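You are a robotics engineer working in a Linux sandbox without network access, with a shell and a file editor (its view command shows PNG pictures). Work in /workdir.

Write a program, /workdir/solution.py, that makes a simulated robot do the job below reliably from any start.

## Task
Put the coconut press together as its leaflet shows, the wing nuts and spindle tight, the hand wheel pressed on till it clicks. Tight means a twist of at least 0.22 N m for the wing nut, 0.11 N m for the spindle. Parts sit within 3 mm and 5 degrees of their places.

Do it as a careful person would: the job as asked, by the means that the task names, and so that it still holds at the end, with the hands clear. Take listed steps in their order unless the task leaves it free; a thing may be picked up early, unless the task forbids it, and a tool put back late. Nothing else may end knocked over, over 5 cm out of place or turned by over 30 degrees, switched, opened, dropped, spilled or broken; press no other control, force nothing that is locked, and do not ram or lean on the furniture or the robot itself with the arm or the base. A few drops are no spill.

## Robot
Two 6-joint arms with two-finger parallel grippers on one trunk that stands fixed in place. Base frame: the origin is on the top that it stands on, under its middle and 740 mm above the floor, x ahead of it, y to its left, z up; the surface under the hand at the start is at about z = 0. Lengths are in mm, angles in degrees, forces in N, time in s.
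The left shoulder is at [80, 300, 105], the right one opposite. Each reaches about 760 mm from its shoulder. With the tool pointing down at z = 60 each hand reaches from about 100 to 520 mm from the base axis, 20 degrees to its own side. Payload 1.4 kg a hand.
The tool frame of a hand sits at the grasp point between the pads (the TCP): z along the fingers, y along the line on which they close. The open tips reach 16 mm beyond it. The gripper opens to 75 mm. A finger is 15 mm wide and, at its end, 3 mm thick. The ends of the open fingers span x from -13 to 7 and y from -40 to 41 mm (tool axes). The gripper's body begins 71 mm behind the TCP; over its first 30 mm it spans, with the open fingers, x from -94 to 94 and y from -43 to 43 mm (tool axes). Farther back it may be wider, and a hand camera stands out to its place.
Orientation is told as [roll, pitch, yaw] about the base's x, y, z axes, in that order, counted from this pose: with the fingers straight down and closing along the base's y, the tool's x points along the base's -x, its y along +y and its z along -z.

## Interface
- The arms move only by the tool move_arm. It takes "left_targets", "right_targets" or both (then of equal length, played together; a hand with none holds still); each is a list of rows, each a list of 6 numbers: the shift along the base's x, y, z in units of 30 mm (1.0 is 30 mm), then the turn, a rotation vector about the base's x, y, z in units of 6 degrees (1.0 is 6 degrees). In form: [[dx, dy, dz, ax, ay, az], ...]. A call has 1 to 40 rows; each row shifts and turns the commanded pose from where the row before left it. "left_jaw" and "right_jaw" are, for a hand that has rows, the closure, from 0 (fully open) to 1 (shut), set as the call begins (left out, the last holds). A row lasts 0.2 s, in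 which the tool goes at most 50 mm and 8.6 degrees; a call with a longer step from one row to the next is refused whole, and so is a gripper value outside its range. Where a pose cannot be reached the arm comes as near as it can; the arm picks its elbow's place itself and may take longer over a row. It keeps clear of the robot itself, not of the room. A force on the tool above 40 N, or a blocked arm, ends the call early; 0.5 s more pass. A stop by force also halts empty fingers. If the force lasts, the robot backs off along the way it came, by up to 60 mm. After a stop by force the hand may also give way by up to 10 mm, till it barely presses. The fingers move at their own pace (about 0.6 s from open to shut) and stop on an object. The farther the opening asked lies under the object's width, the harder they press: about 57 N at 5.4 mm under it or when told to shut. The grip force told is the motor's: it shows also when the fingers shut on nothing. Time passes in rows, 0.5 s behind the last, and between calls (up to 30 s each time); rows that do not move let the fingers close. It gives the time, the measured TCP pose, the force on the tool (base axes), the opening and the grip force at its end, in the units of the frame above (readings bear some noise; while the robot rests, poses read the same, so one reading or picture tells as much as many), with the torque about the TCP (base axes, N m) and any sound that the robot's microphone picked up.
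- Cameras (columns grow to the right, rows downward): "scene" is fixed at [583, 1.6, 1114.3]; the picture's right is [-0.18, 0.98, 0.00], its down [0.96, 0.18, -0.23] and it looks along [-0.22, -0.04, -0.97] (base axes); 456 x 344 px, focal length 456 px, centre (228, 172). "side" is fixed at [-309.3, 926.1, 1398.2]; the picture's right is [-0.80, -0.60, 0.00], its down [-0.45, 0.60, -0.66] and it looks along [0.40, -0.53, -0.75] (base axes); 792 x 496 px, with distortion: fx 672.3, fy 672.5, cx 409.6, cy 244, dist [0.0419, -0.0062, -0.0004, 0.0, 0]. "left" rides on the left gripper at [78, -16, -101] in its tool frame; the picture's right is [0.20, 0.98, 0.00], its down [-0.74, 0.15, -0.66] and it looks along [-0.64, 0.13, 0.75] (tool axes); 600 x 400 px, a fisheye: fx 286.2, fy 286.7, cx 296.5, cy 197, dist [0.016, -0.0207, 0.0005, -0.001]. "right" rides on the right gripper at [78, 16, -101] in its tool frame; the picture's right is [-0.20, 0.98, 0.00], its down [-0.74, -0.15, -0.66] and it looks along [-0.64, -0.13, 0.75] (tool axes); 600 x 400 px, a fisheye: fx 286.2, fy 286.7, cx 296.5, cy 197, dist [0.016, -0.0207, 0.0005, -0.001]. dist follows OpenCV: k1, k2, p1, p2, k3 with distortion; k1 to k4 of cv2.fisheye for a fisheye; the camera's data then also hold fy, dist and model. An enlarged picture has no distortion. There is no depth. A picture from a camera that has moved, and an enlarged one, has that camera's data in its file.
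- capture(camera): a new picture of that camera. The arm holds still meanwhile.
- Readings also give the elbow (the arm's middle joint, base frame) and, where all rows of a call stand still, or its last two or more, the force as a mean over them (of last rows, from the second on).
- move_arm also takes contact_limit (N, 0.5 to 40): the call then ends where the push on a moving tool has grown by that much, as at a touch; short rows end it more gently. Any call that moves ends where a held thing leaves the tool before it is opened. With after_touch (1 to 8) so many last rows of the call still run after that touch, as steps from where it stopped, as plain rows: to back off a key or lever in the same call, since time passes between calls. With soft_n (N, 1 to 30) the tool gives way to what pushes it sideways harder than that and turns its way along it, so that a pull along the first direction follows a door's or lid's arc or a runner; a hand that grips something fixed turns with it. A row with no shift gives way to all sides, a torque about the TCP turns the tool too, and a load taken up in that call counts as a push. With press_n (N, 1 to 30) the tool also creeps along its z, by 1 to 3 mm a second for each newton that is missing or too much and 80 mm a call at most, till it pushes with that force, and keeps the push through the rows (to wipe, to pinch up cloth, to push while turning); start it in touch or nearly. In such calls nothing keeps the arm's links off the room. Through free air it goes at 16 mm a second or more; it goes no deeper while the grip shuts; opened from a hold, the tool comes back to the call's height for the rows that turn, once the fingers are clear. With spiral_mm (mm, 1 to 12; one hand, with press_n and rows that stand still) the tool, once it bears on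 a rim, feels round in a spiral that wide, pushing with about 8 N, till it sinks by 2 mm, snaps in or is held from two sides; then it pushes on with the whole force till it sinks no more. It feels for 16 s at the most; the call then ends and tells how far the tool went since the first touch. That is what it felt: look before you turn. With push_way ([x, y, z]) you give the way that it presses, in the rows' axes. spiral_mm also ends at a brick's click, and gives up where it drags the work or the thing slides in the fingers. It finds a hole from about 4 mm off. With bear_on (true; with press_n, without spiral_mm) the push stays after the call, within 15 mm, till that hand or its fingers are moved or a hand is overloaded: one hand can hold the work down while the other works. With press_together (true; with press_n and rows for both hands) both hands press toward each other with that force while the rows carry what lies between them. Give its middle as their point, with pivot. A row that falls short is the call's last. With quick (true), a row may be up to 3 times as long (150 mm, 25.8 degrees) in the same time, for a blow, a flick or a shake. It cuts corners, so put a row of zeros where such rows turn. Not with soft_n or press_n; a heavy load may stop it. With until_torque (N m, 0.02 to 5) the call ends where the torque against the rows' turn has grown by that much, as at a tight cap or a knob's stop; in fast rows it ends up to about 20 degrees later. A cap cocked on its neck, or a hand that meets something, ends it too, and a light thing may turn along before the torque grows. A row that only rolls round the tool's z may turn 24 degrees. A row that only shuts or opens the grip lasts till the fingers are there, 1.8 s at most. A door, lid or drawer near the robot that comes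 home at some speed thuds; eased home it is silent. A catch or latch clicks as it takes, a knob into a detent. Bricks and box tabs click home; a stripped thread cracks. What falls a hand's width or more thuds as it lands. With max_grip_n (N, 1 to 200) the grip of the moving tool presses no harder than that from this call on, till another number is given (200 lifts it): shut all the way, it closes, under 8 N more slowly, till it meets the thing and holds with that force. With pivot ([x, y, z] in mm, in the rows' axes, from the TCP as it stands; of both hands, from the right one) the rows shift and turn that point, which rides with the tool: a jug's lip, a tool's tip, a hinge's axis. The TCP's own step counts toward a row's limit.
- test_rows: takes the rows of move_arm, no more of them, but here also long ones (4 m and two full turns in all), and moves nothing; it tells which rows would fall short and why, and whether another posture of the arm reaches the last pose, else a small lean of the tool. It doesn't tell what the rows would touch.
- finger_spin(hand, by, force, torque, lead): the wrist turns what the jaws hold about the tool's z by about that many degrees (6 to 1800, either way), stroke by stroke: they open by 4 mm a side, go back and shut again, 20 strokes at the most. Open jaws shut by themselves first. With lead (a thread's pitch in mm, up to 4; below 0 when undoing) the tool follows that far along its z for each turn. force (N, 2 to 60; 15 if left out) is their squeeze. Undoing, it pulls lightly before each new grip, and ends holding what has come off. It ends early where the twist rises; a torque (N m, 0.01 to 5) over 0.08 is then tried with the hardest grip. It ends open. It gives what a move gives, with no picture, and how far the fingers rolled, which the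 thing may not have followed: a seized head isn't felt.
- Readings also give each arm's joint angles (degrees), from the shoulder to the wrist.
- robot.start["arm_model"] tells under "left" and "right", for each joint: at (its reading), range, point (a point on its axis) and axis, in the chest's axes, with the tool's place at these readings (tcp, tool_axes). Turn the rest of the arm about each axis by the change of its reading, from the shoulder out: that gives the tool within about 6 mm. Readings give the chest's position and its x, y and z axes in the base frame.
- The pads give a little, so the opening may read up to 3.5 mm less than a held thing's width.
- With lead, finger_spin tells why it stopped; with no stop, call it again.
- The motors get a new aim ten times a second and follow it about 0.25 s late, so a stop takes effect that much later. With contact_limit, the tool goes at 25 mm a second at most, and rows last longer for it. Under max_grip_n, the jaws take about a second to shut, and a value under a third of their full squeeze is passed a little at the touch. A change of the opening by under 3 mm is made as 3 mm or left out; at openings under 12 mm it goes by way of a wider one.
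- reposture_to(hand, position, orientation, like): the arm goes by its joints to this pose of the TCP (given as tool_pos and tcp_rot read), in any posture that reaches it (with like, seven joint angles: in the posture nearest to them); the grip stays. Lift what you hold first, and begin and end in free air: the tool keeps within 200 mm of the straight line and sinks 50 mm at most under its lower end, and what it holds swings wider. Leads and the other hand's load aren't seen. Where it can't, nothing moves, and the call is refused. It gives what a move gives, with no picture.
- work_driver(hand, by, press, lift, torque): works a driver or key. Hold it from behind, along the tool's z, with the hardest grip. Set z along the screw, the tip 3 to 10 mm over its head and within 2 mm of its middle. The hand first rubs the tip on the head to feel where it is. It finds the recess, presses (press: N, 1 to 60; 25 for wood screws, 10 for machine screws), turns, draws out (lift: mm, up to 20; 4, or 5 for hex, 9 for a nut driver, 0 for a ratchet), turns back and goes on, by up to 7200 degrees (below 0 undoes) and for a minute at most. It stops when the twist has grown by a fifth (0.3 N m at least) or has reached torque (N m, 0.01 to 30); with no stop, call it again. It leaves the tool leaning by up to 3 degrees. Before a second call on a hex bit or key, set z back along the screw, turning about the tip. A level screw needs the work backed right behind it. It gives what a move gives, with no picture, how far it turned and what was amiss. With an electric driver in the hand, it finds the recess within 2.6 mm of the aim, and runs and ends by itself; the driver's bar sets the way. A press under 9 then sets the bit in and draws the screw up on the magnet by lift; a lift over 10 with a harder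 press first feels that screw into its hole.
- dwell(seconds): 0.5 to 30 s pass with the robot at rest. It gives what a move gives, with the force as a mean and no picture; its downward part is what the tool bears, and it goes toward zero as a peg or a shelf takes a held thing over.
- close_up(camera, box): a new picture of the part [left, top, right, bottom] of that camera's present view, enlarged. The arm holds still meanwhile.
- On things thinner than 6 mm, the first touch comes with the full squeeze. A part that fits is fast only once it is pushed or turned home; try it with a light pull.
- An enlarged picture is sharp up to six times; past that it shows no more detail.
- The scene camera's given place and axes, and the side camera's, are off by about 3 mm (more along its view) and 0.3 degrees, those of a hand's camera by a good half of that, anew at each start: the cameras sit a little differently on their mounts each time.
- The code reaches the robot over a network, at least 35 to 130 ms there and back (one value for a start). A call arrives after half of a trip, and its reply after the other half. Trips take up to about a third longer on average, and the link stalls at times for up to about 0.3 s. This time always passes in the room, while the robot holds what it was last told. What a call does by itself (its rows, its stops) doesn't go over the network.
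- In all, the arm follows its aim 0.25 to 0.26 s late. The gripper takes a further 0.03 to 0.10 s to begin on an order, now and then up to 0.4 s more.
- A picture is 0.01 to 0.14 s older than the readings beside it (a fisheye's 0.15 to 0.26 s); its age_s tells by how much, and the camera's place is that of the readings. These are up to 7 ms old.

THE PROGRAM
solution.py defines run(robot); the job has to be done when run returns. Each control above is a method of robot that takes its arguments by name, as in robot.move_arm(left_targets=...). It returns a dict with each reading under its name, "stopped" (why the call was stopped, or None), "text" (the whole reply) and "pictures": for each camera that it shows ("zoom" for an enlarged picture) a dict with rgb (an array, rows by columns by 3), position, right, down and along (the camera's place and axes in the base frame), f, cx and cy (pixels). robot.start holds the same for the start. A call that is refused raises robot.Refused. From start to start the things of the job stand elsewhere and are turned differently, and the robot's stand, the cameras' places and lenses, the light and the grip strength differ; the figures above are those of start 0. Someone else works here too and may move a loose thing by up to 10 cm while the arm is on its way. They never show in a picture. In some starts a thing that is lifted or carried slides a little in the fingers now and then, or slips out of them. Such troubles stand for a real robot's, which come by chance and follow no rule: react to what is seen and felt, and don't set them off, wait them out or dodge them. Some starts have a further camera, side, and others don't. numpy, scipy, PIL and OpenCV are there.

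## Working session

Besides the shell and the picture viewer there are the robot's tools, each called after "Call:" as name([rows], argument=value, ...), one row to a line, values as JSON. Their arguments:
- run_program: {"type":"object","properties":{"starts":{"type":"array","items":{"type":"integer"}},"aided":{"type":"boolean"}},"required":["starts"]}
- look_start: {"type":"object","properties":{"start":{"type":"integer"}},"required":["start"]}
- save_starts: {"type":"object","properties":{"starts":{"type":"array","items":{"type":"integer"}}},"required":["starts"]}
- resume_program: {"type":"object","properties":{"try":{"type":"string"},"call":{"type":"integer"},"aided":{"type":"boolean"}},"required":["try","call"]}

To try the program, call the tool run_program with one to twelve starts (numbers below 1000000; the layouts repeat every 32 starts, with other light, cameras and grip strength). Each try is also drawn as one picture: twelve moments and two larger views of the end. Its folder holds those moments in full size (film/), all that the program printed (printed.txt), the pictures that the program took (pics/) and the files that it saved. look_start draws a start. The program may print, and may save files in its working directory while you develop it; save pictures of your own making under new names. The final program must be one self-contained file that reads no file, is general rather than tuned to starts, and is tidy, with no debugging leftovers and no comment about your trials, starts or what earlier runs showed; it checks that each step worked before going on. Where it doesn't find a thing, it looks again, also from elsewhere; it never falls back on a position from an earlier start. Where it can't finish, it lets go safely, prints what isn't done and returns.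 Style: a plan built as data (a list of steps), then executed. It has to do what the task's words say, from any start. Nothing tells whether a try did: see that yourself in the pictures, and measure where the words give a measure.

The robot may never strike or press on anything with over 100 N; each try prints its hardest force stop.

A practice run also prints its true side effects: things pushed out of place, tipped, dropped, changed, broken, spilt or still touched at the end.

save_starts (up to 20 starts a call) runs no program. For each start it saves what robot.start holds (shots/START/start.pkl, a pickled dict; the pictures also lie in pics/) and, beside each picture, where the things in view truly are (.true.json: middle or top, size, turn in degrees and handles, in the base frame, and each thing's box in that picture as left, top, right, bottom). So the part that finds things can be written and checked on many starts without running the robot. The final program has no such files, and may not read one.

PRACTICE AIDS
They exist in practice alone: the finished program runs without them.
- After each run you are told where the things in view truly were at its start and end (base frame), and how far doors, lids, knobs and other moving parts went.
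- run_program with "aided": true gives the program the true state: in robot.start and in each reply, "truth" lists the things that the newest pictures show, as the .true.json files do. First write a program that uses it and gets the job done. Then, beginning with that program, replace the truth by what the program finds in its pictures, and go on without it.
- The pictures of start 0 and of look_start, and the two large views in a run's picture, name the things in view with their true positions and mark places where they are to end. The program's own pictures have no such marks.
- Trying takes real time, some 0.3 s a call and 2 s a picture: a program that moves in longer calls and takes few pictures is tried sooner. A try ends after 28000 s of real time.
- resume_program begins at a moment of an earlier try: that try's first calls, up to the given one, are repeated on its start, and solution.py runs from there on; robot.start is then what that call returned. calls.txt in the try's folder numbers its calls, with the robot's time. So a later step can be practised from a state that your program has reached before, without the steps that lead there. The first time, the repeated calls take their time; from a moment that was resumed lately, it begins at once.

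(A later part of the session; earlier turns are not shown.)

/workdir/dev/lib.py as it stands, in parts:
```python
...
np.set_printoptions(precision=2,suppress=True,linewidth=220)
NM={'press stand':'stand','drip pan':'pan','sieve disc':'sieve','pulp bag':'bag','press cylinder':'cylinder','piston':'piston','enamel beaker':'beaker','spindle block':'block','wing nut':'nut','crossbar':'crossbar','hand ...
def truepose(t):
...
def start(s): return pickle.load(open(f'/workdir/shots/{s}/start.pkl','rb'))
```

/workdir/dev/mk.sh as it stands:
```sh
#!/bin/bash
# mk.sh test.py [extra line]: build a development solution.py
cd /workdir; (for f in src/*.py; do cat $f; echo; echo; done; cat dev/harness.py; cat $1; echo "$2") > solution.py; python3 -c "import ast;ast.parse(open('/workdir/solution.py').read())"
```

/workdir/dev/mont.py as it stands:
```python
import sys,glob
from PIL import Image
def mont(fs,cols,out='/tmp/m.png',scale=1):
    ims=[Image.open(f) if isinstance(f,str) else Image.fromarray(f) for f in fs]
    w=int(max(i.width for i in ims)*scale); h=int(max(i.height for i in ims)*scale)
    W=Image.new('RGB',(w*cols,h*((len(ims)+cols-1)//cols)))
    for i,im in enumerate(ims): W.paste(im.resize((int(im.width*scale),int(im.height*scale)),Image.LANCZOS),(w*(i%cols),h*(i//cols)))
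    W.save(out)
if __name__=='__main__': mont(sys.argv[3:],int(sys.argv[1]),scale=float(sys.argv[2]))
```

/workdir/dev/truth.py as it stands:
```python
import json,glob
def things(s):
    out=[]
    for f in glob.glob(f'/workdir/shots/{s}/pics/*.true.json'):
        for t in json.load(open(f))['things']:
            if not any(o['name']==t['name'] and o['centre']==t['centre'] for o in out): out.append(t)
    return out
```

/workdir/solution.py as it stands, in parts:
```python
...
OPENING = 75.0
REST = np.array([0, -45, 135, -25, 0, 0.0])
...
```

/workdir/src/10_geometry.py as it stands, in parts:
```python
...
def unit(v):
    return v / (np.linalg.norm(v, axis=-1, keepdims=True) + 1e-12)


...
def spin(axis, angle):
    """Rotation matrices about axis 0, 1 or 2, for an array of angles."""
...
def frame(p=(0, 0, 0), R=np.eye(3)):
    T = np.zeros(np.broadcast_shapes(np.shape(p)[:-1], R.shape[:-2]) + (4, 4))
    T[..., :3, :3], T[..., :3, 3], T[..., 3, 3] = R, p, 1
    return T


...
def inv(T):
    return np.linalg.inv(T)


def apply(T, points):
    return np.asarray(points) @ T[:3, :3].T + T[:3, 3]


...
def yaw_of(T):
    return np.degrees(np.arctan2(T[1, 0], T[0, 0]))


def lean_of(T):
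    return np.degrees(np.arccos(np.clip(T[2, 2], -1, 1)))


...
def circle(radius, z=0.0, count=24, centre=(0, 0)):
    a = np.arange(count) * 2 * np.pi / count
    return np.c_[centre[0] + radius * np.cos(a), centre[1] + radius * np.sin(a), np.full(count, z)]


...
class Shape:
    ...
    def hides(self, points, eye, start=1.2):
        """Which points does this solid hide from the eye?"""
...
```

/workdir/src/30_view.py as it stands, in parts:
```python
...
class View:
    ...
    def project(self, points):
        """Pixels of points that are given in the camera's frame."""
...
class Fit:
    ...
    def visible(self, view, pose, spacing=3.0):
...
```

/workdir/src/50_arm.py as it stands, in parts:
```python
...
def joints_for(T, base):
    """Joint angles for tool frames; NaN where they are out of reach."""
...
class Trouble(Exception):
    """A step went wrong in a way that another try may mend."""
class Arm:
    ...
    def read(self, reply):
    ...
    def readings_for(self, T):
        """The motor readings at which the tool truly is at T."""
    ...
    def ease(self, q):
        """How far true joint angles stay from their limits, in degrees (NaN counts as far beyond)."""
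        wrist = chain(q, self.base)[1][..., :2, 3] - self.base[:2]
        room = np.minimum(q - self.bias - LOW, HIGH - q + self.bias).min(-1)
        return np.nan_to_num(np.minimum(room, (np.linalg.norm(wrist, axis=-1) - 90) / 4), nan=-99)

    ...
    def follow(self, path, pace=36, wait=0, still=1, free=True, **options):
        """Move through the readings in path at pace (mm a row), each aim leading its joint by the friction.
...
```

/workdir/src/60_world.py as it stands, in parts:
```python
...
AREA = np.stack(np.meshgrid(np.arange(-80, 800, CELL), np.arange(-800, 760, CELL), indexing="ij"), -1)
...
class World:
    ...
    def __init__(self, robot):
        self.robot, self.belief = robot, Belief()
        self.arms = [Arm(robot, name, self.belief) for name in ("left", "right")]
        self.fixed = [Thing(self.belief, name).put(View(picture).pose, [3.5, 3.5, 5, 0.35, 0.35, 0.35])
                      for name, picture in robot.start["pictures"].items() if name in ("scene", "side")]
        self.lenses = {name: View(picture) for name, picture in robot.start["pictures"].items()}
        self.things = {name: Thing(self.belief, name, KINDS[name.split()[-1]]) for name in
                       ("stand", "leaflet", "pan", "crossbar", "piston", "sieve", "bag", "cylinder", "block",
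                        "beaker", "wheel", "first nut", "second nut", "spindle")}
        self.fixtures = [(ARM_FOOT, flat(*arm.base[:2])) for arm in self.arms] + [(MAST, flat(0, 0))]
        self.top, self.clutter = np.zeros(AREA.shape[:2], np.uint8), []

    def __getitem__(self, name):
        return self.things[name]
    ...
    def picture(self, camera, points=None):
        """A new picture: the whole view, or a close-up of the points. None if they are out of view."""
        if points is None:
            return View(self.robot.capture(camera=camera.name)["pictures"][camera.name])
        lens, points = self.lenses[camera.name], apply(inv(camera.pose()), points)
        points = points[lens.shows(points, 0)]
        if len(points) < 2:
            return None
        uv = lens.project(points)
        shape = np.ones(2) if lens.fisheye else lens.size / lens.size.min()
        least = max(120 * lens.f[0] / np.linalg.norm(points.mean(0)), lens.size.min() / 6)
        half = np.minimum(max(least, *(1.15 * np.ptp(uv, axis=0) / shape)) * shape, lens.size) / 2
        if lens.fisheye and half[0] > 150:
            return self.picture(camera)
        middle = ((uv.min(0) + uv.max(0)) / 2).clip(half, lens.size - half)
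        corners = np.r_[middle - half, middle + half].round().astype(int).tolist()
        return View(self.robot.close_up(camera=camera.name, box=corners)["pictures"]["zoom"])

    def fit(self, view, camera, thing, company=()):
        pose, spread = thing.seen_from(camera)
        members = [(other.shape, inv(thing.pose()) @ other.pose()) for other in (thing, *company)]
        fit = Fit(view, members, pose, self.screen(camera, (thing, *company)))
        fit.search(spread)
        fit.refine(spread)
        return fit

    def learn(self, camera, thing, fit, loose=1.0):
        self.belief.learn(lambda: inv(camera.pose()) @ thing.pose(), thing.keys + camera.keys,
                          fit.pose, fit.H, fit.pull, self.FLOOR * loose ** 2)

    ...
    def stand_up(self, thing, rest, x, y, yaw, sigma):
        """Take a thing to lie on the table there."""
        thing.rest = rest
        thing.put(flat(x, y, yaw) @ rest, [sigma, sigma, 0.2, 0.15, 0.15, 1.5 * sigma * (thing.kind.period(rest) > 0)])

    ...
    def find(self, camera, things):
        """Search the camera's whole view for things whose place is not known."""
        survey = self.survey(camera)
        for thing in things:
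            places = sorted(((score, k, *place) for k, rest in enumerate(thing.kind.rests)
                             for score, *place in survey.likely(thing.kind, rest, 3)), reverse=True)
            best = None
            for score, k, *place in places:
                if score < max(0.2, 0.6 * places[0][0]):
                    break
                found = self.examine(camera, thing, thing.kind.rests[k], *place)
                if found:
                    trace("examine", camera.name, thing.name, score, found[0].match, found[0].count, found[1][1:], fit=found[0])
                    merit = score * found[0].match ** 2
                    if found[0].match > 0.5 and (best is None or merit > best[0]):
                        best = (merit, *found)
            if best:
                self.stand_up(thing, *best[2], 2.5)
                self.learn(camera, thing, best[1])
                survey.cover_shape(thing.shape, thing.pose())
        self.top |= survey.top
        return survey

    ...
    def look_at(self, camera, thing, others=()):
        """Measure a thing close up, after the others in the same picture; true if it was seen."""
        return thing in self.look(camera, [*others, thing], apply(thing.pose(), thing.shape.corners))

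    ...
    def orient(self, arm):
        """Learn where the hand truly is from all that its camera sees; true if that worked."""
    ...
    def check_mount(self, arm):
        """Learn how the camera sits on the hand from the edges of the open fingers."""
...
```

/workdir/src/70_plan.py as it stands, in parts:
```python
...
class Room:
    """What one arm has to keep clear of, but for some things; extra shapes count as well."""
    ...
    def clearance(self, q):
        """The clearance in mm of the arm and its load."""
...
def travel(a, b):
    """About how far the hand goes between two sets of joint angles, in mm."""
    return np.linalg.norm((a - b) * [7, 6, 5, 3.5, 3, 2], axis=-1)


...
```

```bash
cd /workdir && cat > dev/harness.py <<'EOF'

# ---- development harness
import pickle, time, traceback, os
np.set_printoptions(precision=2, suppress=True, linewidth=250)
NM = {'press stand':'stand','drip pan':'pan','sieve disc':'sieve','pulp bag':'bag','press cylinder':'cylinder','piston':'piston','enamel beaker':'beaker','spindle block':'block','wing nut':'nut','crossbar':'crossbar','hand wheel':'wheel','spindle':'spindle','press leaflet':'leaflet'}
DEV = dict(n=0, t=0.0, ov=0, truth={}, t0=time.time(), file=None, moves=[], pic=0)
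class Log:
    def __init__(s, robot, first=0):
        s.r = robot; s.start = robot.start; s.Refused = robot.Refused; s.spent = {}; DEV['n'] = first; s.note(robot.start)
    def note(s, r):
        DEV['t'] = r.get('time', DEV['t']); DEV['pic'] += len(r.get('pictures') or {})
        tr = r.get('truth') or []
        if isinstance(tr, dict): tr = tr.get('things', [])
        for nm in {t['name'] for t in tr}:
            if nm in NM: DEV['truth'][NM[nm]] = [(DEV['n'], t) for t in tr if t['name'] == nm]
    def __getattr__(s, n):
        def f(**k):
            t = time.time(); r = getattr(s.r, n)(**k); a = s.spent.setdefault(n, [0, 0]); a[0] += 1; a[1] += time.time() - t
            DEV['n'] += 1; s.note(r)
            if n not in ('capture', 'close_up'):
                DEV['moves'].append((DEV['n'], n, k, {a: b for a, b in r.items() if a != 'pictures'}))
                for key in r:
                    if 'sound' in key or 'hear' in key: trace('SOUND', key, r[key])
            return r
        return f
    def save(s):
        pickle.dump(DEV['moves'], open('moves.pkl', 'wb')); print({k: (v[0], round(v[1])) for k, v in s.spent.items()}, 'real', round(time.time() - DEV['t0']), 'cpu', round(time.process_time()), 'sim', DEV['t'])
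def fmt(a):
    if isinstance(a, (float, np.floating)): return '%.2f' % a
    if isinstance(a, (np.ndarray, tuple, list)):
        try: return '[' + ' '.join('%.2f' % v for v in np.ravel(np.array(a, float))) + ']'
        except Exception: pass
    return str(a)
def trace(*a, fit=None):
    if DEV['file'] is None: DEV['file'] = open('trace.txt', 'w')
    tag = ''
    if fit is not None:
        DEV['ov'] += 1; tag = ' ov%04d' % DEV['ov']
        im = np.ascontiguousarray(fit.view.rgb.clip(0, 255).astype(np.uint8)[..., ::-1])
        p = fit.visible(fit.view, fit.pose, 7)[0]
        for u, v in fit.view.project(p): cv2.circle(im, (int(u * 16), int(v * 16)), 14, (0, 0, 255), -1, cv2.LINE_AA, 4)
        cv2.putText(im, '%d ' % DEV['ov'] + ' '.join(fmt(x) for x in a[:5]), (4, 16), 0, 0.55, (0, 255, 255), 1, cv2.LINE_AA)
        cv2.imwrite('ov%04d.jpg' % DEV['ov'], im, [cv2.IMWRITE_JPEG_QUALITY, 80])
    DEV['file'].write('%d %.0f ' % (DEV['n'], DEV['t']) + ' '.join(fmt(x) for x in a) + tag + '\n'); DEV['file'].flush()
def compare(world, names=None):
    for name, th in world.things.items():
        if names and name not in names: continue
        tr = DEV['truth'].get(name.split()[-1])
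        if not th.known: trace('cmp', name, 'UNKNOWN'); continue
        T = th.pose(); c = apply(T, th.shape.centre)
        if not tr: trace('cmp', name, c, 'no truth'); continue
        n, t = min(tr, key=lambda e: np.linalg.norm(np.array(e[1]['centre']) - c))
        trace('cmp', name, c, 'err', c - t['centre'], 'yaw', yaw_of(T), t['yaw'], 'lean', lean_of(T), t['tilt'], 'at', n)
EOF
cat > src/80_moves.py <<'EOF'
# ---------------------------------------------------------------- getting about, and finding things

class Scout:
    """Moves the arms through free air, and keeps the picture of the table up to date."""
    PARKINGS = ((45, 0), (0, 40), (70, 15), (20, -12))         # turns of the left and the right arm

    def __init__(self, robot):
        self.world, self.random = World(robot), np.random.default_rng(1)
        self.arms = self.world.arms

    def drive(self, arm, joints, last=None, **options):
        """Go round all that is in the way to true joint angles; last is the reading to end at."""
        route = Room(self.world, arm).route(joints, 20 if arm.calibrated else 40)
        path = [q - arm.bias for q in route]
        if not arm.follow(path if last is None else path[:-1] + [last], **options):
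            raise Trouble("the arm was stopped on its way")

    def go(self, arm, goal, **options):
        self.drive(arm, joints_for(goal, arm.base), arm.readings_for(goal), **options)

    def park(self, arm, turn=None):
        turn = self.PARKINGS[0][self.arms.index(arm)] if turn is None else turn
        rest = REST + turn * np.eye(6)[0]
        if travel(arm.q + arm.bias, rest) > 60:
            self.drive(arm, rest, pace=46)

    def viewpoint(self, arm, target, distance, steep=1.0):
        """True joint angles from which the hand's camera sees the target past its fingers; None if there are none."""
        camera, room, count = arm.camera.pose(), Room(self.world, arm), 3000
        camera = inv(arm.pose()) @ camera
        turn, pitch, side = self.random.uniform((-180, -80, -35), (180, 30, 35), (count, 3)).T
        R = spin(2, turn) @ spin(1, pitch) @ spin(0, side) @ DOWN
        sight = R @ unit(camera[:3, 2] - 0.25 * camera[:3, 1])
        eyes = target - distance * self.random.uniform(0.8, 1.3, (count, 1)) * sight
        q = joints_for(frame(eyes - R @ camera[:3, 3], R), arm.base)
        merit = -steep * sight[:, 2] - travel(q, arm.q) / 5000
        left = np.flatnonzero((arm.ease(q) > 8) & (sight[:, 2] < -0.4))
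        left = left[np.argsort(-merit[left])][:200]
        for k in left[room.clearance(q[left]) > (30 if arm.calibrated else 55)] if len(left) else ():
            if not any(shape.hides(apply(inv(pose), [target + 25 * Z]), apply(inv(pose), eyes[k]))[0]
                       for shape, pose in self.world.fixtures):
                return q[k]
        return None

    def calibrate(self, arm):
        """Learn the arm's errors from views of the things near it."""
        world, views = self.world, 0
        places = sorted((thing.pose()[:3, 3] for thing in world.things.values() if thing.known),
                        key=lambda p: np.linalg.norm(p - arm.base - [300, 0, -100]))
        stand = world["stand"].pose()[:3, 3]
        for target in [(stand + places[0]) / 2, *places[:5]]:
            q = self.viewpoint(arm, target, 330)
            if q is not None:
                self.drive(arm, q, gap=OPENING)
                if world.orient(arm):
                    arm.calibrated, views = True, views + 1
                    trace("calibrated", arm.name, arm.bias)
                    if views == 2:
                        break
        if not arm.calibrated:
            raise Trouble(f"the {arm.name} hand's camera recognises nothing")

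    def missing(self):
        return [thing for thing in self.world.things.values() if not thing.known]

    def sweep(self):
        """Search the fixed cameras' views for what is missing, and measure it with each of them."""
        world, sought = self.world, self.missing()
        for camera in world.fixed:
            if self.missing():
                world.find(camera, self.missing())
            for thing in world.things.values():
                if thing.known and thing not in world.met[camera.name] and world.look_at(camera, thing):
                    world.met[camera.name].add(thing)

    def begin(self):
        world = self.world
        for arm in self.arms:
            world.check_mount(arm)
        world.find(world.fixed[0], [world["stand"], world["leaflet"]])
        for turns_ in self.PARKINGS:
            for arm, turn in zip(self.arms, turns_):
                self.park(arm, turn)
            self.sweep()
            if not self.missing():
                break
EOF
python3 - <<'EOF'
import re
p='/workdir/src/60_world.py'; s=open(p).read()
s=s.replace("""                self.stand_up(thing, *best[2], 2.5)
                self.learn(camera, thing, best[1])
""","""                self.stand_up(thing, *best[2], 25)
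                self.learn(camera, thing, best[1])
                self.met[camera.name].add(thing)
""")
s=s.replace("""        self.top, self.clutter = np.zeros(AREA.shape[:2], np.uint8), []
""","""        self.top, self.clutter = np.zeros(AREA.shape[:2], np.uint8), []
        self.met = {name: set() for name in self.lenses}
""")
open(p,'w').write(s)
EOF
cat > dev/t_start.py <<'EOF'
def run(robot):
    rb = Log(robot)
    try:
        s = Scout(rb); s.begin(); compare(s.world)
        for arm in s.arms:
            s.calibrate(arm); s.park(arm)
        compare(s.world)
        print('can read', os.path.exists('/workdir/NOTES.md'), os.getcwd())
    except Exception: traceback.print_exc()
    finally: rb.save()
EOF
dev/mk.sh dev/t_start.py; python3 - <<'EOF'
import sys; sys.path.insert(0,'/workdir/dev')
import truth,pickle
for s in range(32):
    st=pickle.load(open(f'/workdir/shots/{s}/start.pkl','rb'))
    th=truth.things(s)
    print(s, st['chest position'], st['left_tool_pos'], st['right_tool_pos'], sorted({t['foot_top_z'][0] for t in th if t['name'] in('piston','press stand','crossbar')}), list(st['pictures']), [ (t['centre'][:2],t['yaw']) for t in th if t['name']=='press stand'])
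EOF
```

```text
0 [0.0, 0.0, 105.1] [397.5, 292.5, 116.1] [236.2, -494.1, 121.9] [0.0] ['scene', 'right', 'left', 'side'] [([360.0, -46.0], -88.0)]
1 [-0.1, -0.1, 105.0] [399.3, 293.2, 125.2] [188.2, -629.8, 112.0] [0.0] ['scene', 'right', 'left', 'side'] [([359.0, -235.0], 1.0)]
2 [-0.2, 0.0, 105.2] [400.6, 292.6, 115.0] [400.9, -292.3, 122.1] [0.0] ['scene', 'right', 'left', 'side'] [([321.0, -2.0], -97.0)]
3 [-0.0, 0.1, 105.2] [399.3, 292.7, 115.5] [399.3, -292.1, 122.4] [0.0] ['scene', 'right', 'left', 'side'] [([387.0, -66.0], -85.0)]
4 [-0.1, 0.2, 105.1] [399.3, 291.8, 119.5] [181.1, -527.6, 125.0] [0.0] ['scene', 'right', 'left', 'side'] [([341.0, -133.0], -93.0)]
5 [0.0, 0.1, 105.1] [398.7, 291.3, 114.8] [398.6, -292.6, 122.2] [0.0] ['scene', 'right', 'left', 'side'] [([332.0, 38.0], 96.0)]
6 [-0.0, -0.1, 104.8] [399.0, 291.9, 114.5] [399.3, -293.3, 122.2] [0.0] ['scene', 'right', 'left', 'side'] [([319.0, 37.0], -100.0)]
7 [-0.1, -0.0, 104.9] [399.2, 292.2, 113.7] [187.8, -626.5, 116.8] [0.0] ['scene', 'right', 'left', 'side'] [([356.0, -253.0], 101.0)]
8 [0.0, -0.1, 104.9] [399.6, 292.7, 114.7] [400.3, -291.9, 122.0] [0.0] ['scene', 'right', 'left', 'side'] [([412.0, -47.0], -85.0)]
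9 [-0.1, 0.2, 105.0] [400.5, 292.8, 117.4] [158.9, -543.2, 122.0] [0.0] ['scene', 'right', 'left', 'side'] [([338.0, -273.0], -93.0)]
10 [-0.0, 0.0, 104.9] [398.8, 292.6, 117.1] [398.1, -293.7, 123.1] [0.0] ['scene', 'right', 'left', 'side'] [([333.0, -149.0], -11.0)]
11 [-0.1, 0.0, 105.0] [398.4, 292.9, 119.5] [161.7, -534.6, 124.0] [0.0] ['scene', 'right', 'left', 'side'] [([368.0, -256.0], -90.0)]
12 [0.0, 0.1, 105.0] [399.6, 293.0, 115.6] [399.3, -292.4, 123.1] [0.0] ['scene', 'right', 'left', 'side'] [([238.0, 5.0], -3.0)]
13 [0.0, -0.1, 105.0] [400.2, 292.0, 114.7] [399.6, -291.9, 122.2] [0.0] ['scene', 'right', 'left', 'side'] [([207.0, -100.0], -14.0)]
14 [0.1, -0.0, 104.9] [398.7, 292.4, 115.5] [400.2, -293.0, 122.7] [0.0] ['scene', 'right', 'left', 'side'] [([338.0, 52.0], -93.0)]
15 [-0.1, 0.2, 105.0] [400.4, 292.3, 116.2] [400.4, -292.1, 122.0] [0.0] ['scene', 'right', 'left', 'side'] [([314.0, -16.0], -92.0)]
16 [0.0, 0.2, 105.0] [399.2, 292.4, 115.9] [400.4, -292.0, 122.4] [0.0] ['scene', 'right', 'left', 'side'] [([355.0, 57.0], 97.0)]
17 [-0.1, -0.1, 105.1] [398.7, 291.7, 115.6] [400.1, -292.7, 122.1] [0.0] ['scene', 'right', 'left', 'side'] [([384.0, 40.0], -84.0)]
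18 [0.0, 0.1, 104.9] [399.2, 291.8, 115.8] [400.1, -292.3, 123.0] [0.0] ['scene', 'right', 'left', 'side'] [([324.0, 98.0], -91.0)]
19 [-0.1, 0.1, 105.0] [401.0, 291.8, 116.4] [400.4, -292.8, 123.3] [0.0] ['scene', 'right', 'left', 'side'] [([366.0, 57.0], -92.0)]
20 [0.1, -0.0, 105.1] [397.2, 291.5, 115.9] [400.4, -291.9, 122.3] [0.0] ['scene', 'right', 'left', 'side'] [([314.0, -46.0], 171.0)]
21 [-0.1, -0.1, 105.2] [398.5, 292.5, 115.8] [190.7, -628.7, 116.4] [0.0] ['scene', 'right', 'left', 'side'] [([387.0, -174.0], -178.0)]
22 [0.1, 0.2, 104.9] [400.8, 292.0, 115.4] [399.7, -292.7, 122.8] [0.0] ['scene', 'right', 'left', 'side'] [([287.0, -99.0], -172.0)]
23 [0.0, -0.0, 104.9] [400.3, 292.2, 115.5] [399.5, -292.6, 122.6] [0.0] ['scene', 'right', 'left', 'side'] [([304.0, -65.0], 0.0)]
24 [-0.0, -0.0, 105.1] [399.9, 293.0, 114.0] [199.4, -518.3, 125.4] [0.0] ['scene', 'right', 'left', 'side'] [([397.0, -106.0], -103.0)]
25 [0.1, 0.1, 105.1] [398.6, 292.3, 115.8] [400.3, -292.4, 122.7] [0.0] ['scene', 'right', 'left', 'side'] [([268.0, 86.0], -178.0)]
26 [-0.2, -0.2, 105.0] [399.3, 291.3, 114.9] [400.4, -292.6, 122.0] [0.0] ['scene', 'right', 'left', 'side'] [([277.0, -12.0], -89.0)]
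27 [0.1, -0.2, 105.1] [400.3, 291.3, 113.7] [400.0, -292.5, 122.3] [0.0] ['scene', 'right', 'left', 'side'] [([413.0, -36.0], -90.0)]
28 [-0.1, 0.2, 104.8] [400.0, 292.5, 116.2] [399.4, -292.9, 122.8] [0.0] ['scene', 'right', 'left', 'side'] [([246.0, -110.0], -168.0)]
29 [0.2, 0.1, 105.0] [398.1, 292.0, 115.0] [400.8, -293.3, 122.3] [0.0] ['scene', 'right', 'left', 'side'] [([347.0, -51.0], -89.0)]
30 [-0.0, -0.1, 105.1] [399.6, 291.9, 115.5] [398.6, -292.4, 122.4] [0.0] ['scene', 'right', 'left', 'side'] [([359.0, 66.0], -1.0)]
31 [0.1, -0.1, 105.1] [399.4, 292.1, 114.7] [400.0, -292.2, 122.3] [0.0] ['scene', 'right', 'left', 'side'] [([327.0, 104.0], -93.0)]
```

Call:
run_program(starts=[0,3], aided=true)

```text
start 0: the program ran to its end; ended at 59 s after 52 calls; force stops 0; side effects: none; picture: runs/016_start0/film.png
truly, at the start (base frame, mm): press stand middle [360.0, -46.0, 91.0], turned -88.0 degrees; drip pan middle [319.0, 173.0, 10.0], turned -87.0 degrees; sieve disc middle [278.0, 321.0, 11.0], turned 144.0 degrees; pulp bag middle [545.0, 313.0, 33.0], turned -112.0 degrees; press cylinder middle [477.0, 151.0, 44.0], turned -4.0 degrees; piston middle [401.0, -257.0, 23.0], turned -3.0 degrees; crossbar middle [514.0, -261.0, 11.0], turned -85.0 degrees; enamel beaker middle [322.0, -446.0, 19.0], turned 90.0 degrees; wing nut middle [418.0, -414.0, 12.0], turned -105.0 degrees; wing nut middle [588.0, -306.0, 12.0], turned -75.0 degrees; spindle middle [185.0, -444.0, 12.0], turned -134.0 degrees; hand wheel middle [173.0, -358.0, 13.0], turned -73.0 degrees; spindle block middle [310.0, -360.0, 14.0], turned 90.0 degrees; cross divider middle [340.0, 466.0, 35.0], turned 0.0 degrees; locking peg middle [510.0, 475.0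, 46.0], turned 90.0 degrees; end wall middle [340.0, 508.0, 35.0], turned 0.0 degrees
truly, at the end (base frame, mm): press stand middle [360.0, -46.0, 91.0], turned -88.0 degrees; drip pan middle [319.0, 173.0, 10.0], turned -87.0 degrees; sieve disc middle [278.0, 321.0, 11.0], turned 144.0 degrees; pulp bag middle [545.0, 313.0, 33.0], turned -112.0 degrees; press cylinder middle [477.0, 151.0, 44.0], turned -4.0 degrees; piston middle [401.0, -257.0, 23.0], turned -3.0 degrees; crossbar middle [514.0, -261.0, 11.0], turned -85.0 degrees; enamel beaker middle [322.0, -446.0, 19.0], turned 90.0 degrees; wing nut middle [418.0, -414.0, 12.0], turned -105.0 degrees; wing nut middle [588.0, -306.0, 12.0], turned -75.0 degrees; spindle middle [185.0, -444.0, 12.0], turned -134.0 degrees; hand wheel middle [173.0, -358.0, 13.0], turned -73.0 degrees; cross divider middle [340.0, 550.0, 35.0], turned 0.0 degrees; end wall middle [340.0, 508.0, 35.0], turned 0.0 degrees; cross divider middle [340.0, 466.0, 35.0], turned 0.0 degrees; cross divider middle [340.0, 592.0, 35.0], turned 0.0 degrees
truly, parts that move: floor fan vanes turns from 0 (shut) to 180 (open) degrees: 0 at the start, 0 to 0 on the way, 0 at the end
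can read True /workdir/runs/016_start0
{'capture': (8, 5), 'close_up': (35, 14), 'move_arm': (9, 25)} real 51 cpu 9 sim 58.6

start 3: the program ran to its end; ended at 56 s after 53 calls; force stops 0; side effects: none; picture: runs/016_start3/film.png
truly, at the start (base frame, mm): press stand middle [387.0, -66.0, 91.0], turned -85.0 degrees; drip pan middle [166.0, 69.0, 10.0], turned 163.0 degrees; sieve disc middle [222.0, 350.0, 11.0], turned -30.0 degrees; pulp bag middle [395.0, 337.0, 33.0], turned -54.0 degrees; press cylinder middle [357.0, 173.0, 44.0], turned -65.0 degrees; piston middle [300.0, -255.0, 23.0], turned -90.0 degrees; crossbar middle [597.0, -394.0, 11.0], turned 96.0 degrees; enamel beaker middle [202.0, -433.0, 19.0], turned -97.0 degrees; wing nut middle [214.0, -297.0, 12.0], turned -11.0 degrees; wing nut middle [202.0, -142.0, 12.0], turned 10.0 degrees; spindle middle [475.0, -356.0, 12.0], turned -162.0 degrees; hand wheel middle [429.0, -239.0, 13.0], turned 113.0 degrees; spindle block middle [310.0, -360.0, 14.0], turned 90.0 degrees; cross divider middle [340.0, 466.0, 35.0], turned 0.0 degrees; locking peg middle [510.0, 475.0, 46.0], turned 90.0 degrees; end wall middle [340.0, 508.0, 35.0], turned 0.0 degrees
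truly, at the end (base frame, mm): press stand middle [387.0, -66.0, 91.0], turned -85.0 degrees; drip pan middle [166.0, 69.0, 10.0], turned 163.0 degrees; sieve disc middle [222.0, 350.0, 11.0], turned -30.0 degrees; pulp bag middle [395.0, 337.0, 33.0], turned -54.0 degrees; press cylinder middle [357.0, 173.0, 44.0], turned -65.0 degrees; piston middle [300.0, -255.0, 23.0], turned -90.0 degrees; crossbar middle [597.0, -394.0, 11.0], turned 96.0 degrees; enamel beaker middle [202.0, -433.0, 19.0], turned -97.0 degrees; wing nut middle [214.0, -297.0, 12.0], turned -11.0 degrees; wing nut middle [202.0, -142.0, 12.0], turned 10.0 degrees; spindle middle [475.0, -356.0, 12.0], turned -162.0 degrees; hand wheel middle [429.0, -239.0, 13.0], turned 113.0 degrees; end wall middle [340.0, 508.0, 35.0], turned 0.0 degrees; cross divider middle [340.0, 550.0, 35.0], turned 0.0 degrees; cross divider middle [340.0, 466.0, 35.0], turned 0.0 degrees; cross divider middle [340.0, 592.0, 35.0], turned 0.0 degrees
can read True /workdir/runs/016_start3
{'capture': (9, 6), 'close_up': (36, 14), 'move_arm': (8, 23)} real 51 cpu 10 sim 56.3
```

```bash
cd /workdir && ls -la --time-style=full-iso runs/016_start0/trace.txt runs/016_start3/trace.txt runs/016_start*/solution.py; cat runs/016_start0/trace.txt | cut -c1-170
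```

```text
-rw-r--r-- 1 agent agent 77940 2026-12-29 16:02:13.124487137 +0000 runs/016_start0/solution.py
-rw-r--r-- 1 agent agent  7006 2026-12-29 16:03:05.740867601 +0000 runs/016_start0/trace.txt
-rw-r--r-- 1 agent agent 77940 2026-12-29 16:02:13.252416029 +0000 runs/016_start3/solution.py
-rw-r--r-- 1 agent agent  7323 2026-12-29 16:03:05.806160287 +0000 runs/016_start3/trace.txt
1 0 mount left 0.99 162 [0.14 -1.80 0.35 -0.07 -0.05 0.44] ov0001
2 0 mount right 0.99 161 [-0.54 -0.48 0.04 -0.19 -0.09 -0.68] ov0002
4 0 examine scene stand 0.52 0.80 802 [386.86 -43.43 -87.00] ov0003
5 0 examine scene leaflet 0.66 1.00 237 [630.86 -24.00 -0.00] ov0004
6 0 examine scene leaflet 0.50 0.48 315 [634.86 -197.71 2.00] ov0005
7 0 examine scene leaflet 0.44 0.37 155 [640.00 108.57 -58.00] ov0006
11 15 examine scene pan 0.66 0.81 791 [328.00 171.43 -89.29] ov0007
12 15 examine scene crossbar 0.61 0.93 553 [508.00 -260.00 94.88] ov0008
13 15 examine scene piston 0.81 0.97 425 [396.00 -257.84 -0.00] ov0009
14 15 examine scene sieve 0.67 0.95 423 [272.98 320.00 0.00] ov0010
15 15 examine scene bag 0.83 0.72 344 [537.83 312.00 -0.00] ov0011
16 15 examine scene cylinder 0.49 0.95 763 [471.17 149.65 0.00] ov0012
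17 15 examine scene cylinder 0.31 0.93 616 [472.95 149.52 0.00] ov0013
18 15 examine scene block 0.59 0.98 295 [306.62 -361.38 -0.00] ov0014
19 15 examine scene beaker 0.54 0.81 444 [318.43 -447.48 -0.00] ov0015
20 15 examine scene beaker 0.36 0.30 186 [199.30 -438.26 -0.00] ov0016
21 15 examine scene wheel 0.59 0.73 118 [169.53 -359.69 15.00] ov0017
22 15 examine scene first nut 0.48 0.87 178 [583.43 -306.29 -75.00] ov0018
23 15 examine scene first nut 0.45 0.92 173 [415.43 -415.43 75.00] ov0019
24 15 examine scene second nut 0.48 0.87 178 [583.43 -306.29 -75.00] ov0020
25 15 examine scene spindle 0.55 0.81 141 [182.43 -446.43 -15.00] ov0021
26 15 examine scene spindle 0.50 0.67 57 [208.00 -431.14 60.00] ov0022
27 15 examine scene spindle 0.43 0.87 140 [182.98 -445.41 -15.00] ov0023
28 15 look side stand 0.66 976 [2.06 0.82 -0.13 -0.12 -0.32 -0.05] ov0024
29 15 look side leaflet 0.99 347 [0.92 -0.79 0.66 0.29 0.32 0.11] ov0025
30 15 look side pan 0.00 0 [0.00 0.00 0.00 0.00 0.00 0.00] ov0026
31 15 look side crossbar 0.96 526 [1.39 -0.02 -0.63 0.05 0.27 -0.09] ov0027
32 15 look side piston 0.93 356 [0.43 -0.20 -0.81 -0.11 0.10 -0.15] ov0028
33 15 look side sieve 0.73 428 [0.48 0.96 -1.64 -0.31 0.07 -0.08] ov0029
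34 15 look side bag 0.68 205 [-0.36 0.77 -1.16 -0.08 0.04 -0.06] ov0030
35 15 look side cylinder 0.80 475 [0.01 0.76 0.45 0.04 0.07 -0.09] ov0031
36 15 look side block 0.92 239 [0.36 -0.22 -0.28 -0.02 0.02 -0.07] ov0032
37 15 look side beaker 0.78 346 [-0.01 -0.43 -0.63 -0.10 -0.03 -0.03] ov0033
38 15 look side wheel 0.67 95 [-0.49 -0.79 -0.42 -0.05 -0.05 -0.06] ov0034
39 15 look side first nut 0.98 141 [-0.06 0.05 0.13 0.03 -0.17 -0.14] ov0035
40 15 look side second nut 0.96 136 [0.01 0.27 0.24 -0.03 -0.12 -0.15] ov0036
41 15 look side spindle 0.89 55 [0.43 0.12 0.09 -0.05 -0.01 -0.05] ov0037
41 15 cmp stand [356.00 -45.41 90.80] err [-4.00 0.59 -0.20] yaw -87.73 -88.00 lean 0.68 0 at 41
41 15 cmp leaflet [641.27 -25.03 131.76] no truth
41 15 cmp pan [316.14 173.45 9.52] err [-2.86 0.45 -0.48] yaw -87.09 -87.00 lean 0.11 0 at 41
41 15 cmp crossbar [511.46 -259.92 10.75] err [-2.54 1.08 -0.25] yaw 94.53 -85.00 lean 0.06 0 at 41
41 15 cmp piston [398.50 -255.91 22.87] err [-2.50 1.09 -0.13] yaw -0.00 -3.00 lean 0.05 0 at 41
41 15 cmp sieve [275.68 322.00 10.50] err [-2.32 1.00 -0.50] yaw 0.00 144.00 lean 0.17 0 at 41
41 15 cmp bag [542.28 313.07 32.50] err [-2.72 0.07 -0.50] yaw -0.00 -112.00 lean 0.14 0 at 41
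41 15 cmp cylinder [474.43 151.63 43.20] err [-2.57 0.63 -0.80] yaw 0.00 -4.00 lean 0.17 0 at 41
41 15 cmp block [307.07 -359.26 13.86] err [-2.93 0.74 -0.14] yaw -0.00 90.00 lean 0.08 0 at 8
41 15 cmp beaker [319.27 -445.68 19.28] err [-2.73 0.32 0.28] yaw 0.00 90.00 lean 0.17 0 at 41
41 15 cmp wheel [170.02 -356.87 12.50] err [-2.98 1.13 -0.50] yaw 16.04 -73.00 lean 0.10 0 at 41
41 15 cmp first nut [415.44 -413.55 11.86] err [-2.56 0.45 -0.14] yaw 74.69 -105.00 lean 0.04 0 at 41
41 15 cmp second nut [584.60 -305.44 11.72] err [-3.40 0.56 -0.28] yaw -75.17 -75.00 lean 0.02 0 at 41
41 15 cmp spindle [182.35 -442.90 11.58] err [-2.65 1.10 -0.42] yaw -15.98 -134.00 lean 81.66 82 at 41
43 29 orient left 0.83 1198 [2.62 4.42 10.83 -2.54 3.52 -0.14] ov0038
43 29 around left pan 0.96 448 [-0.48 0.16 -1.57 -0.57 -0.44 0.13] ov0039
43 29 around left cylinder 0.78 292 [0.08 -0.26 1.83 0.17 0.32 0.03] ov0040
43 29 around left sieve 0.84 112 [0.23 -0.10 0.15 0.01 -0.00 -0.06] ov0041
43 29 around left bag 0.92 68 [0.16 0.13 0.53 0.01 0.11 -0.03] ov0042
43 29 around left stand 0.72 283 [-0.14 -0.01 -0.75 0.06 0.46 -0.01] ov0043
43 29 calibrated left [0.10 -2.24 1.09 -2.12 1.27 1.32]
45 33 around left sieve 0.93 137 [5.90 -8.79 -1.20 0.35 0.52 0.43] ov0044
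45 33 calibrated left [-0.05 -0.58 -0.17 -3.07 1.53 1.02]
49 49 orient right 0.92 714 [-3.34 2.46 6.46 -0.93 -0.07 -0.52] ov0045
49 49 around right stand 0.94 425 [0.14 0.10 -0.46 -0.13 0.13 0.22] ov0046
49 49 around right crossbar 0.81 74 [-0.22 -0.55 0.88 0.04 -0.10 -0.06] ov0047
49 49 around right piston 0.88 121 [0.62 -0.23 0.33 0.01 -0.01 -0.14] ov0048
49 49 around right block 0.95 79 [0.35 0.19 -0.13 -0.04 -0.01 -0.06] ov0049
49 49 around right spindle 0.00 0 [0.00 0.00 0.00 0.00 0.00 0.00] ov0050
49 49 around right beaker 0.86 16 [0.08 0.15 -0.50 -0.07 0.01 -0.01] ov0051
49 49 around right wheel 0.00 0 [0.00 0.00 0.00 0.00 0.00 0.00] ov0052
49 49 calibrated right [-0.26 -0.30 -0.19 -0.18 -0.69 0.33]
51 52 around right crossbar 0.72 246 [-1.59 -1.22 2.65 -0.03 -0.21 -0.22] ov0053
51 52 around right piston 0.96 116 [0.03 -0.14 -0.20 -0.11 -0.01 0.04] ov0054
51 52 around right block 0.93 87 [-0.24 0.40 -0.96 -0.12 -0.07 0.02] ov0055
51 52 around right spindle 0.00 0 [0.00 0.00 0.00 0.00 0.00 0.00] ov0056
51 52 calibrated right [-0.58 -0.04 -0.21 -0.36 -1.07 0.09]
52 59 cmp stand [360.53 -46.59 90.82] err [0.53 -0.59 -0.18] yaw -87.67 -88.00 lean 0.66 0 at 52
52 59 cmp leaflet [645.79 -25.90 131.77] err [1.79 -0.90 -1.23] yaw -0.04 -90.00 lean 0.18 0 at 51
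52 59 cmp pan [320.42 172.26 9.55] err [1.42 -0.74 -0.45] yaw -87.05 -87.00 lean 0.14 0 at 52
52 59 cmp crossbar [516.25 -261.00 10.73] err [2.25 0.00 -0.27] yaw 94.60 -85.00 lean 0.03 0 at 52
52 59 cmp piston [403.31 -257.10 22.89] err [2.31 -0.10 -0.11] yaw -0.00 -3.00 lean 0.05 0 at 52
52 59 cmp sieve [279.79 320.73 10.44] err [1.79 -0.27 -0.56] yaw 0.00 144.00 lean 0.18 0 at 52
52 59 cmp bag [546.39 312.15 32.55] err [1.39 -0.85 -0.45] yaw -0.00 -112.00 lean 0.13 0 at 52
52 59 cmp cylinder [478.73 150.56 43.16] err [1.73 -0.44 -0.84] yaw 0.00 -4.00 lean 0.14 0 at 52
52 59 cmp block [311.96 -360.62 13.86] err [1.96 -0.62 -0.14] yaw -0.00 90.00 lean 0.08 0 at 51
52 59 cmp beaker [324.26 -447.02 19.29] err [2.26 -1.02 0.29] yaw 0.00 90.00 lean 0.17 0 at 52
52 59 cmp wheel [174.89 -358.35 12.50] err [1.89 -0.35 -0.50] yaw 16.11 -73.00 lean 0.10 0 at 52
52 59 cmp first nut [420.41 -414.78 11.87] err [2.41 -0.78 -0.13] yaw 74.76 -105.00 lean 0.04 0 at 52
52 59 cmp second nut [589.48 -306.45 11.73] err [1.48 -0.45 -0.27] yaw -75.10 -75.00 lean 0.02 0 at 52
52 59 cmp spindle [187.33 -444.39 11.58] err [2.33 -0.39 -0.42] yaw -15.92 -134.00 lean 81.66 82 at 52
```

```bash
cd /workdir && cat > dev/ov.sh <<'EOF'
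#!/bin/bash
# ov.sh run cols scale n1 n2 ...
d=$1; c=$2; s=$3; shift 3; rm -f /tmp/m.png; python3 /workdir/dev/mont.py $c $s $(for n in "$@"; do printf "/workdir/runs/$d/ov%04d.jpg " $n; done)
EOF
chmod +x dev/ov.sh; dev/ov.sh 016_start0 2 1 3 24 45 44; grep -v "^41\|cmp" runs/016_start3/trace.txt | cut -c1-150 | tail -32
```

```text
37 15 look side bag 0.67 259 [-0.02 -0.22 -0.28 0.00 0.00 0.02] ov0032
38 15 look side cylinder 0.89 539 [-0.15 -0.03 0.12 0.04 -0.01 0.00] ov0033
39 15 look side block 0.96 269 [-0.07 -0.07 0.03 -0.05 -0.02 0.02] ov0034
40 15 look side beaker 0.85 420 [-0.30 -0.25 -0.16 -0.03 -0.03 0.02] ov0035
42 15 look side second nut 0.00 0 [0.00 0.00 0.00 0.00 0.00 0.00] ov0037
43 15 look side spindle 0.00 0 [0.00 0.00 0.00 0.00 0.00 0.00] ov0038
45 30 orient left 0.82 925 [-11.39 -0.32 1.42 -0.13 -2.40 -0.56] ov0039
45 30 around left cylinder 0.96 288 [0.44 0.17 -0.61 -0.11 0.05 -0.06] ov0040
45 30 around left pan 0.77 356 [-0.56 -0.51 1.42 0.11 -0.14 -0.16] ov0041
45 30 around left bag 0.68 68 [-0.66 0.22 -1.46 -0.09 -0.15 0.02] ov0042
45 30 around left sieve 0.00 0 [0.00 0.00 0.00 0.00 0.00 0.00] ov0043
45 30 around left stand 0.82 227 [-0.33 -0.03 -0.22 0.11 0.05 -0.08] ov0044
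45 30 calibrated left [0.08 0.50 -0.18 1.95 0.81 0.01]
47 34 around left bag 0.88 144 [0.76 1.17 1.60 -0.13 0.03 0.03] ov0045
47 34 around left sieve 0.91 78 [-0.78 0.55 0.93 -0.09 -0.20 0.19] ov0046
47 34 around left cylinder 0.82 160 [-0.04 -0.33 1.50 -0.22 0.15 -0.02] ov0047
47 34 around left pan 0.89 125 [-0.08 -0.22 0.31 -0.06 -0.02 -0.04] ov0048
47 34 calibrated left [0.24 0.63 0.03 2.14 1.22 0.04]
50 47 orient right 0.74 618 [9.10 -0.00 2.20 0.80 -1.24 2.34] ov0049
50 47 around right stand 0.71 381 [0.02 -0.73 -0.19 0.56 -0.14 0.15] ov0050
50 47 around right crossbar 0.00 0 [0.00 0.00 0.00 0.00 0.00 0.00] ov0051
50 47 around right piston 0.87 104 [0.20 1.26 -0.93 -0.16 -0.01 -0.16] ov0052
50 47 around right spindle 0.00 16 [-0.07 -0.19 1.54 0.05 0.23 -0.09] ov0053
50 47 around right block 0.89 62 [-0.43 0.15 -0.47 -0.06 -0.08 0.04] ov0054
50 47 around right wheel 0.96 67 [0.03 -0.45 0.14 0.06 -0.07 -0.04] ov0055
50 47 around right beaker 0.00 0 [0.00 0.00 0.00 0.00 0.00 0.00] ov0056
50 47 calibrated right [0.71 -0.42 -0.16 0.88 1.04 -2.01]
52 50 around right crossbar 0.85 200 [0.20 -2.40 0.41 0.04 -0.03 -0.18] ov0057
52 50 around right piston 0.91 158 [0.04 -0.49 -0.57 -0.08 -0.09 0.07] ov0058
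52 50 around right block 0.93 107 [0.07 0.17 0.01 -0.04 0.01 -0.02] ov0059
52 50 around right spindle 0.00 0 [0.36 -0.74 3.03 0.07 0.32 -0.02] ov0060
52 50 calibrated right [0.55 -0.11 -0.32 0.58 1.04 -2.14]
```

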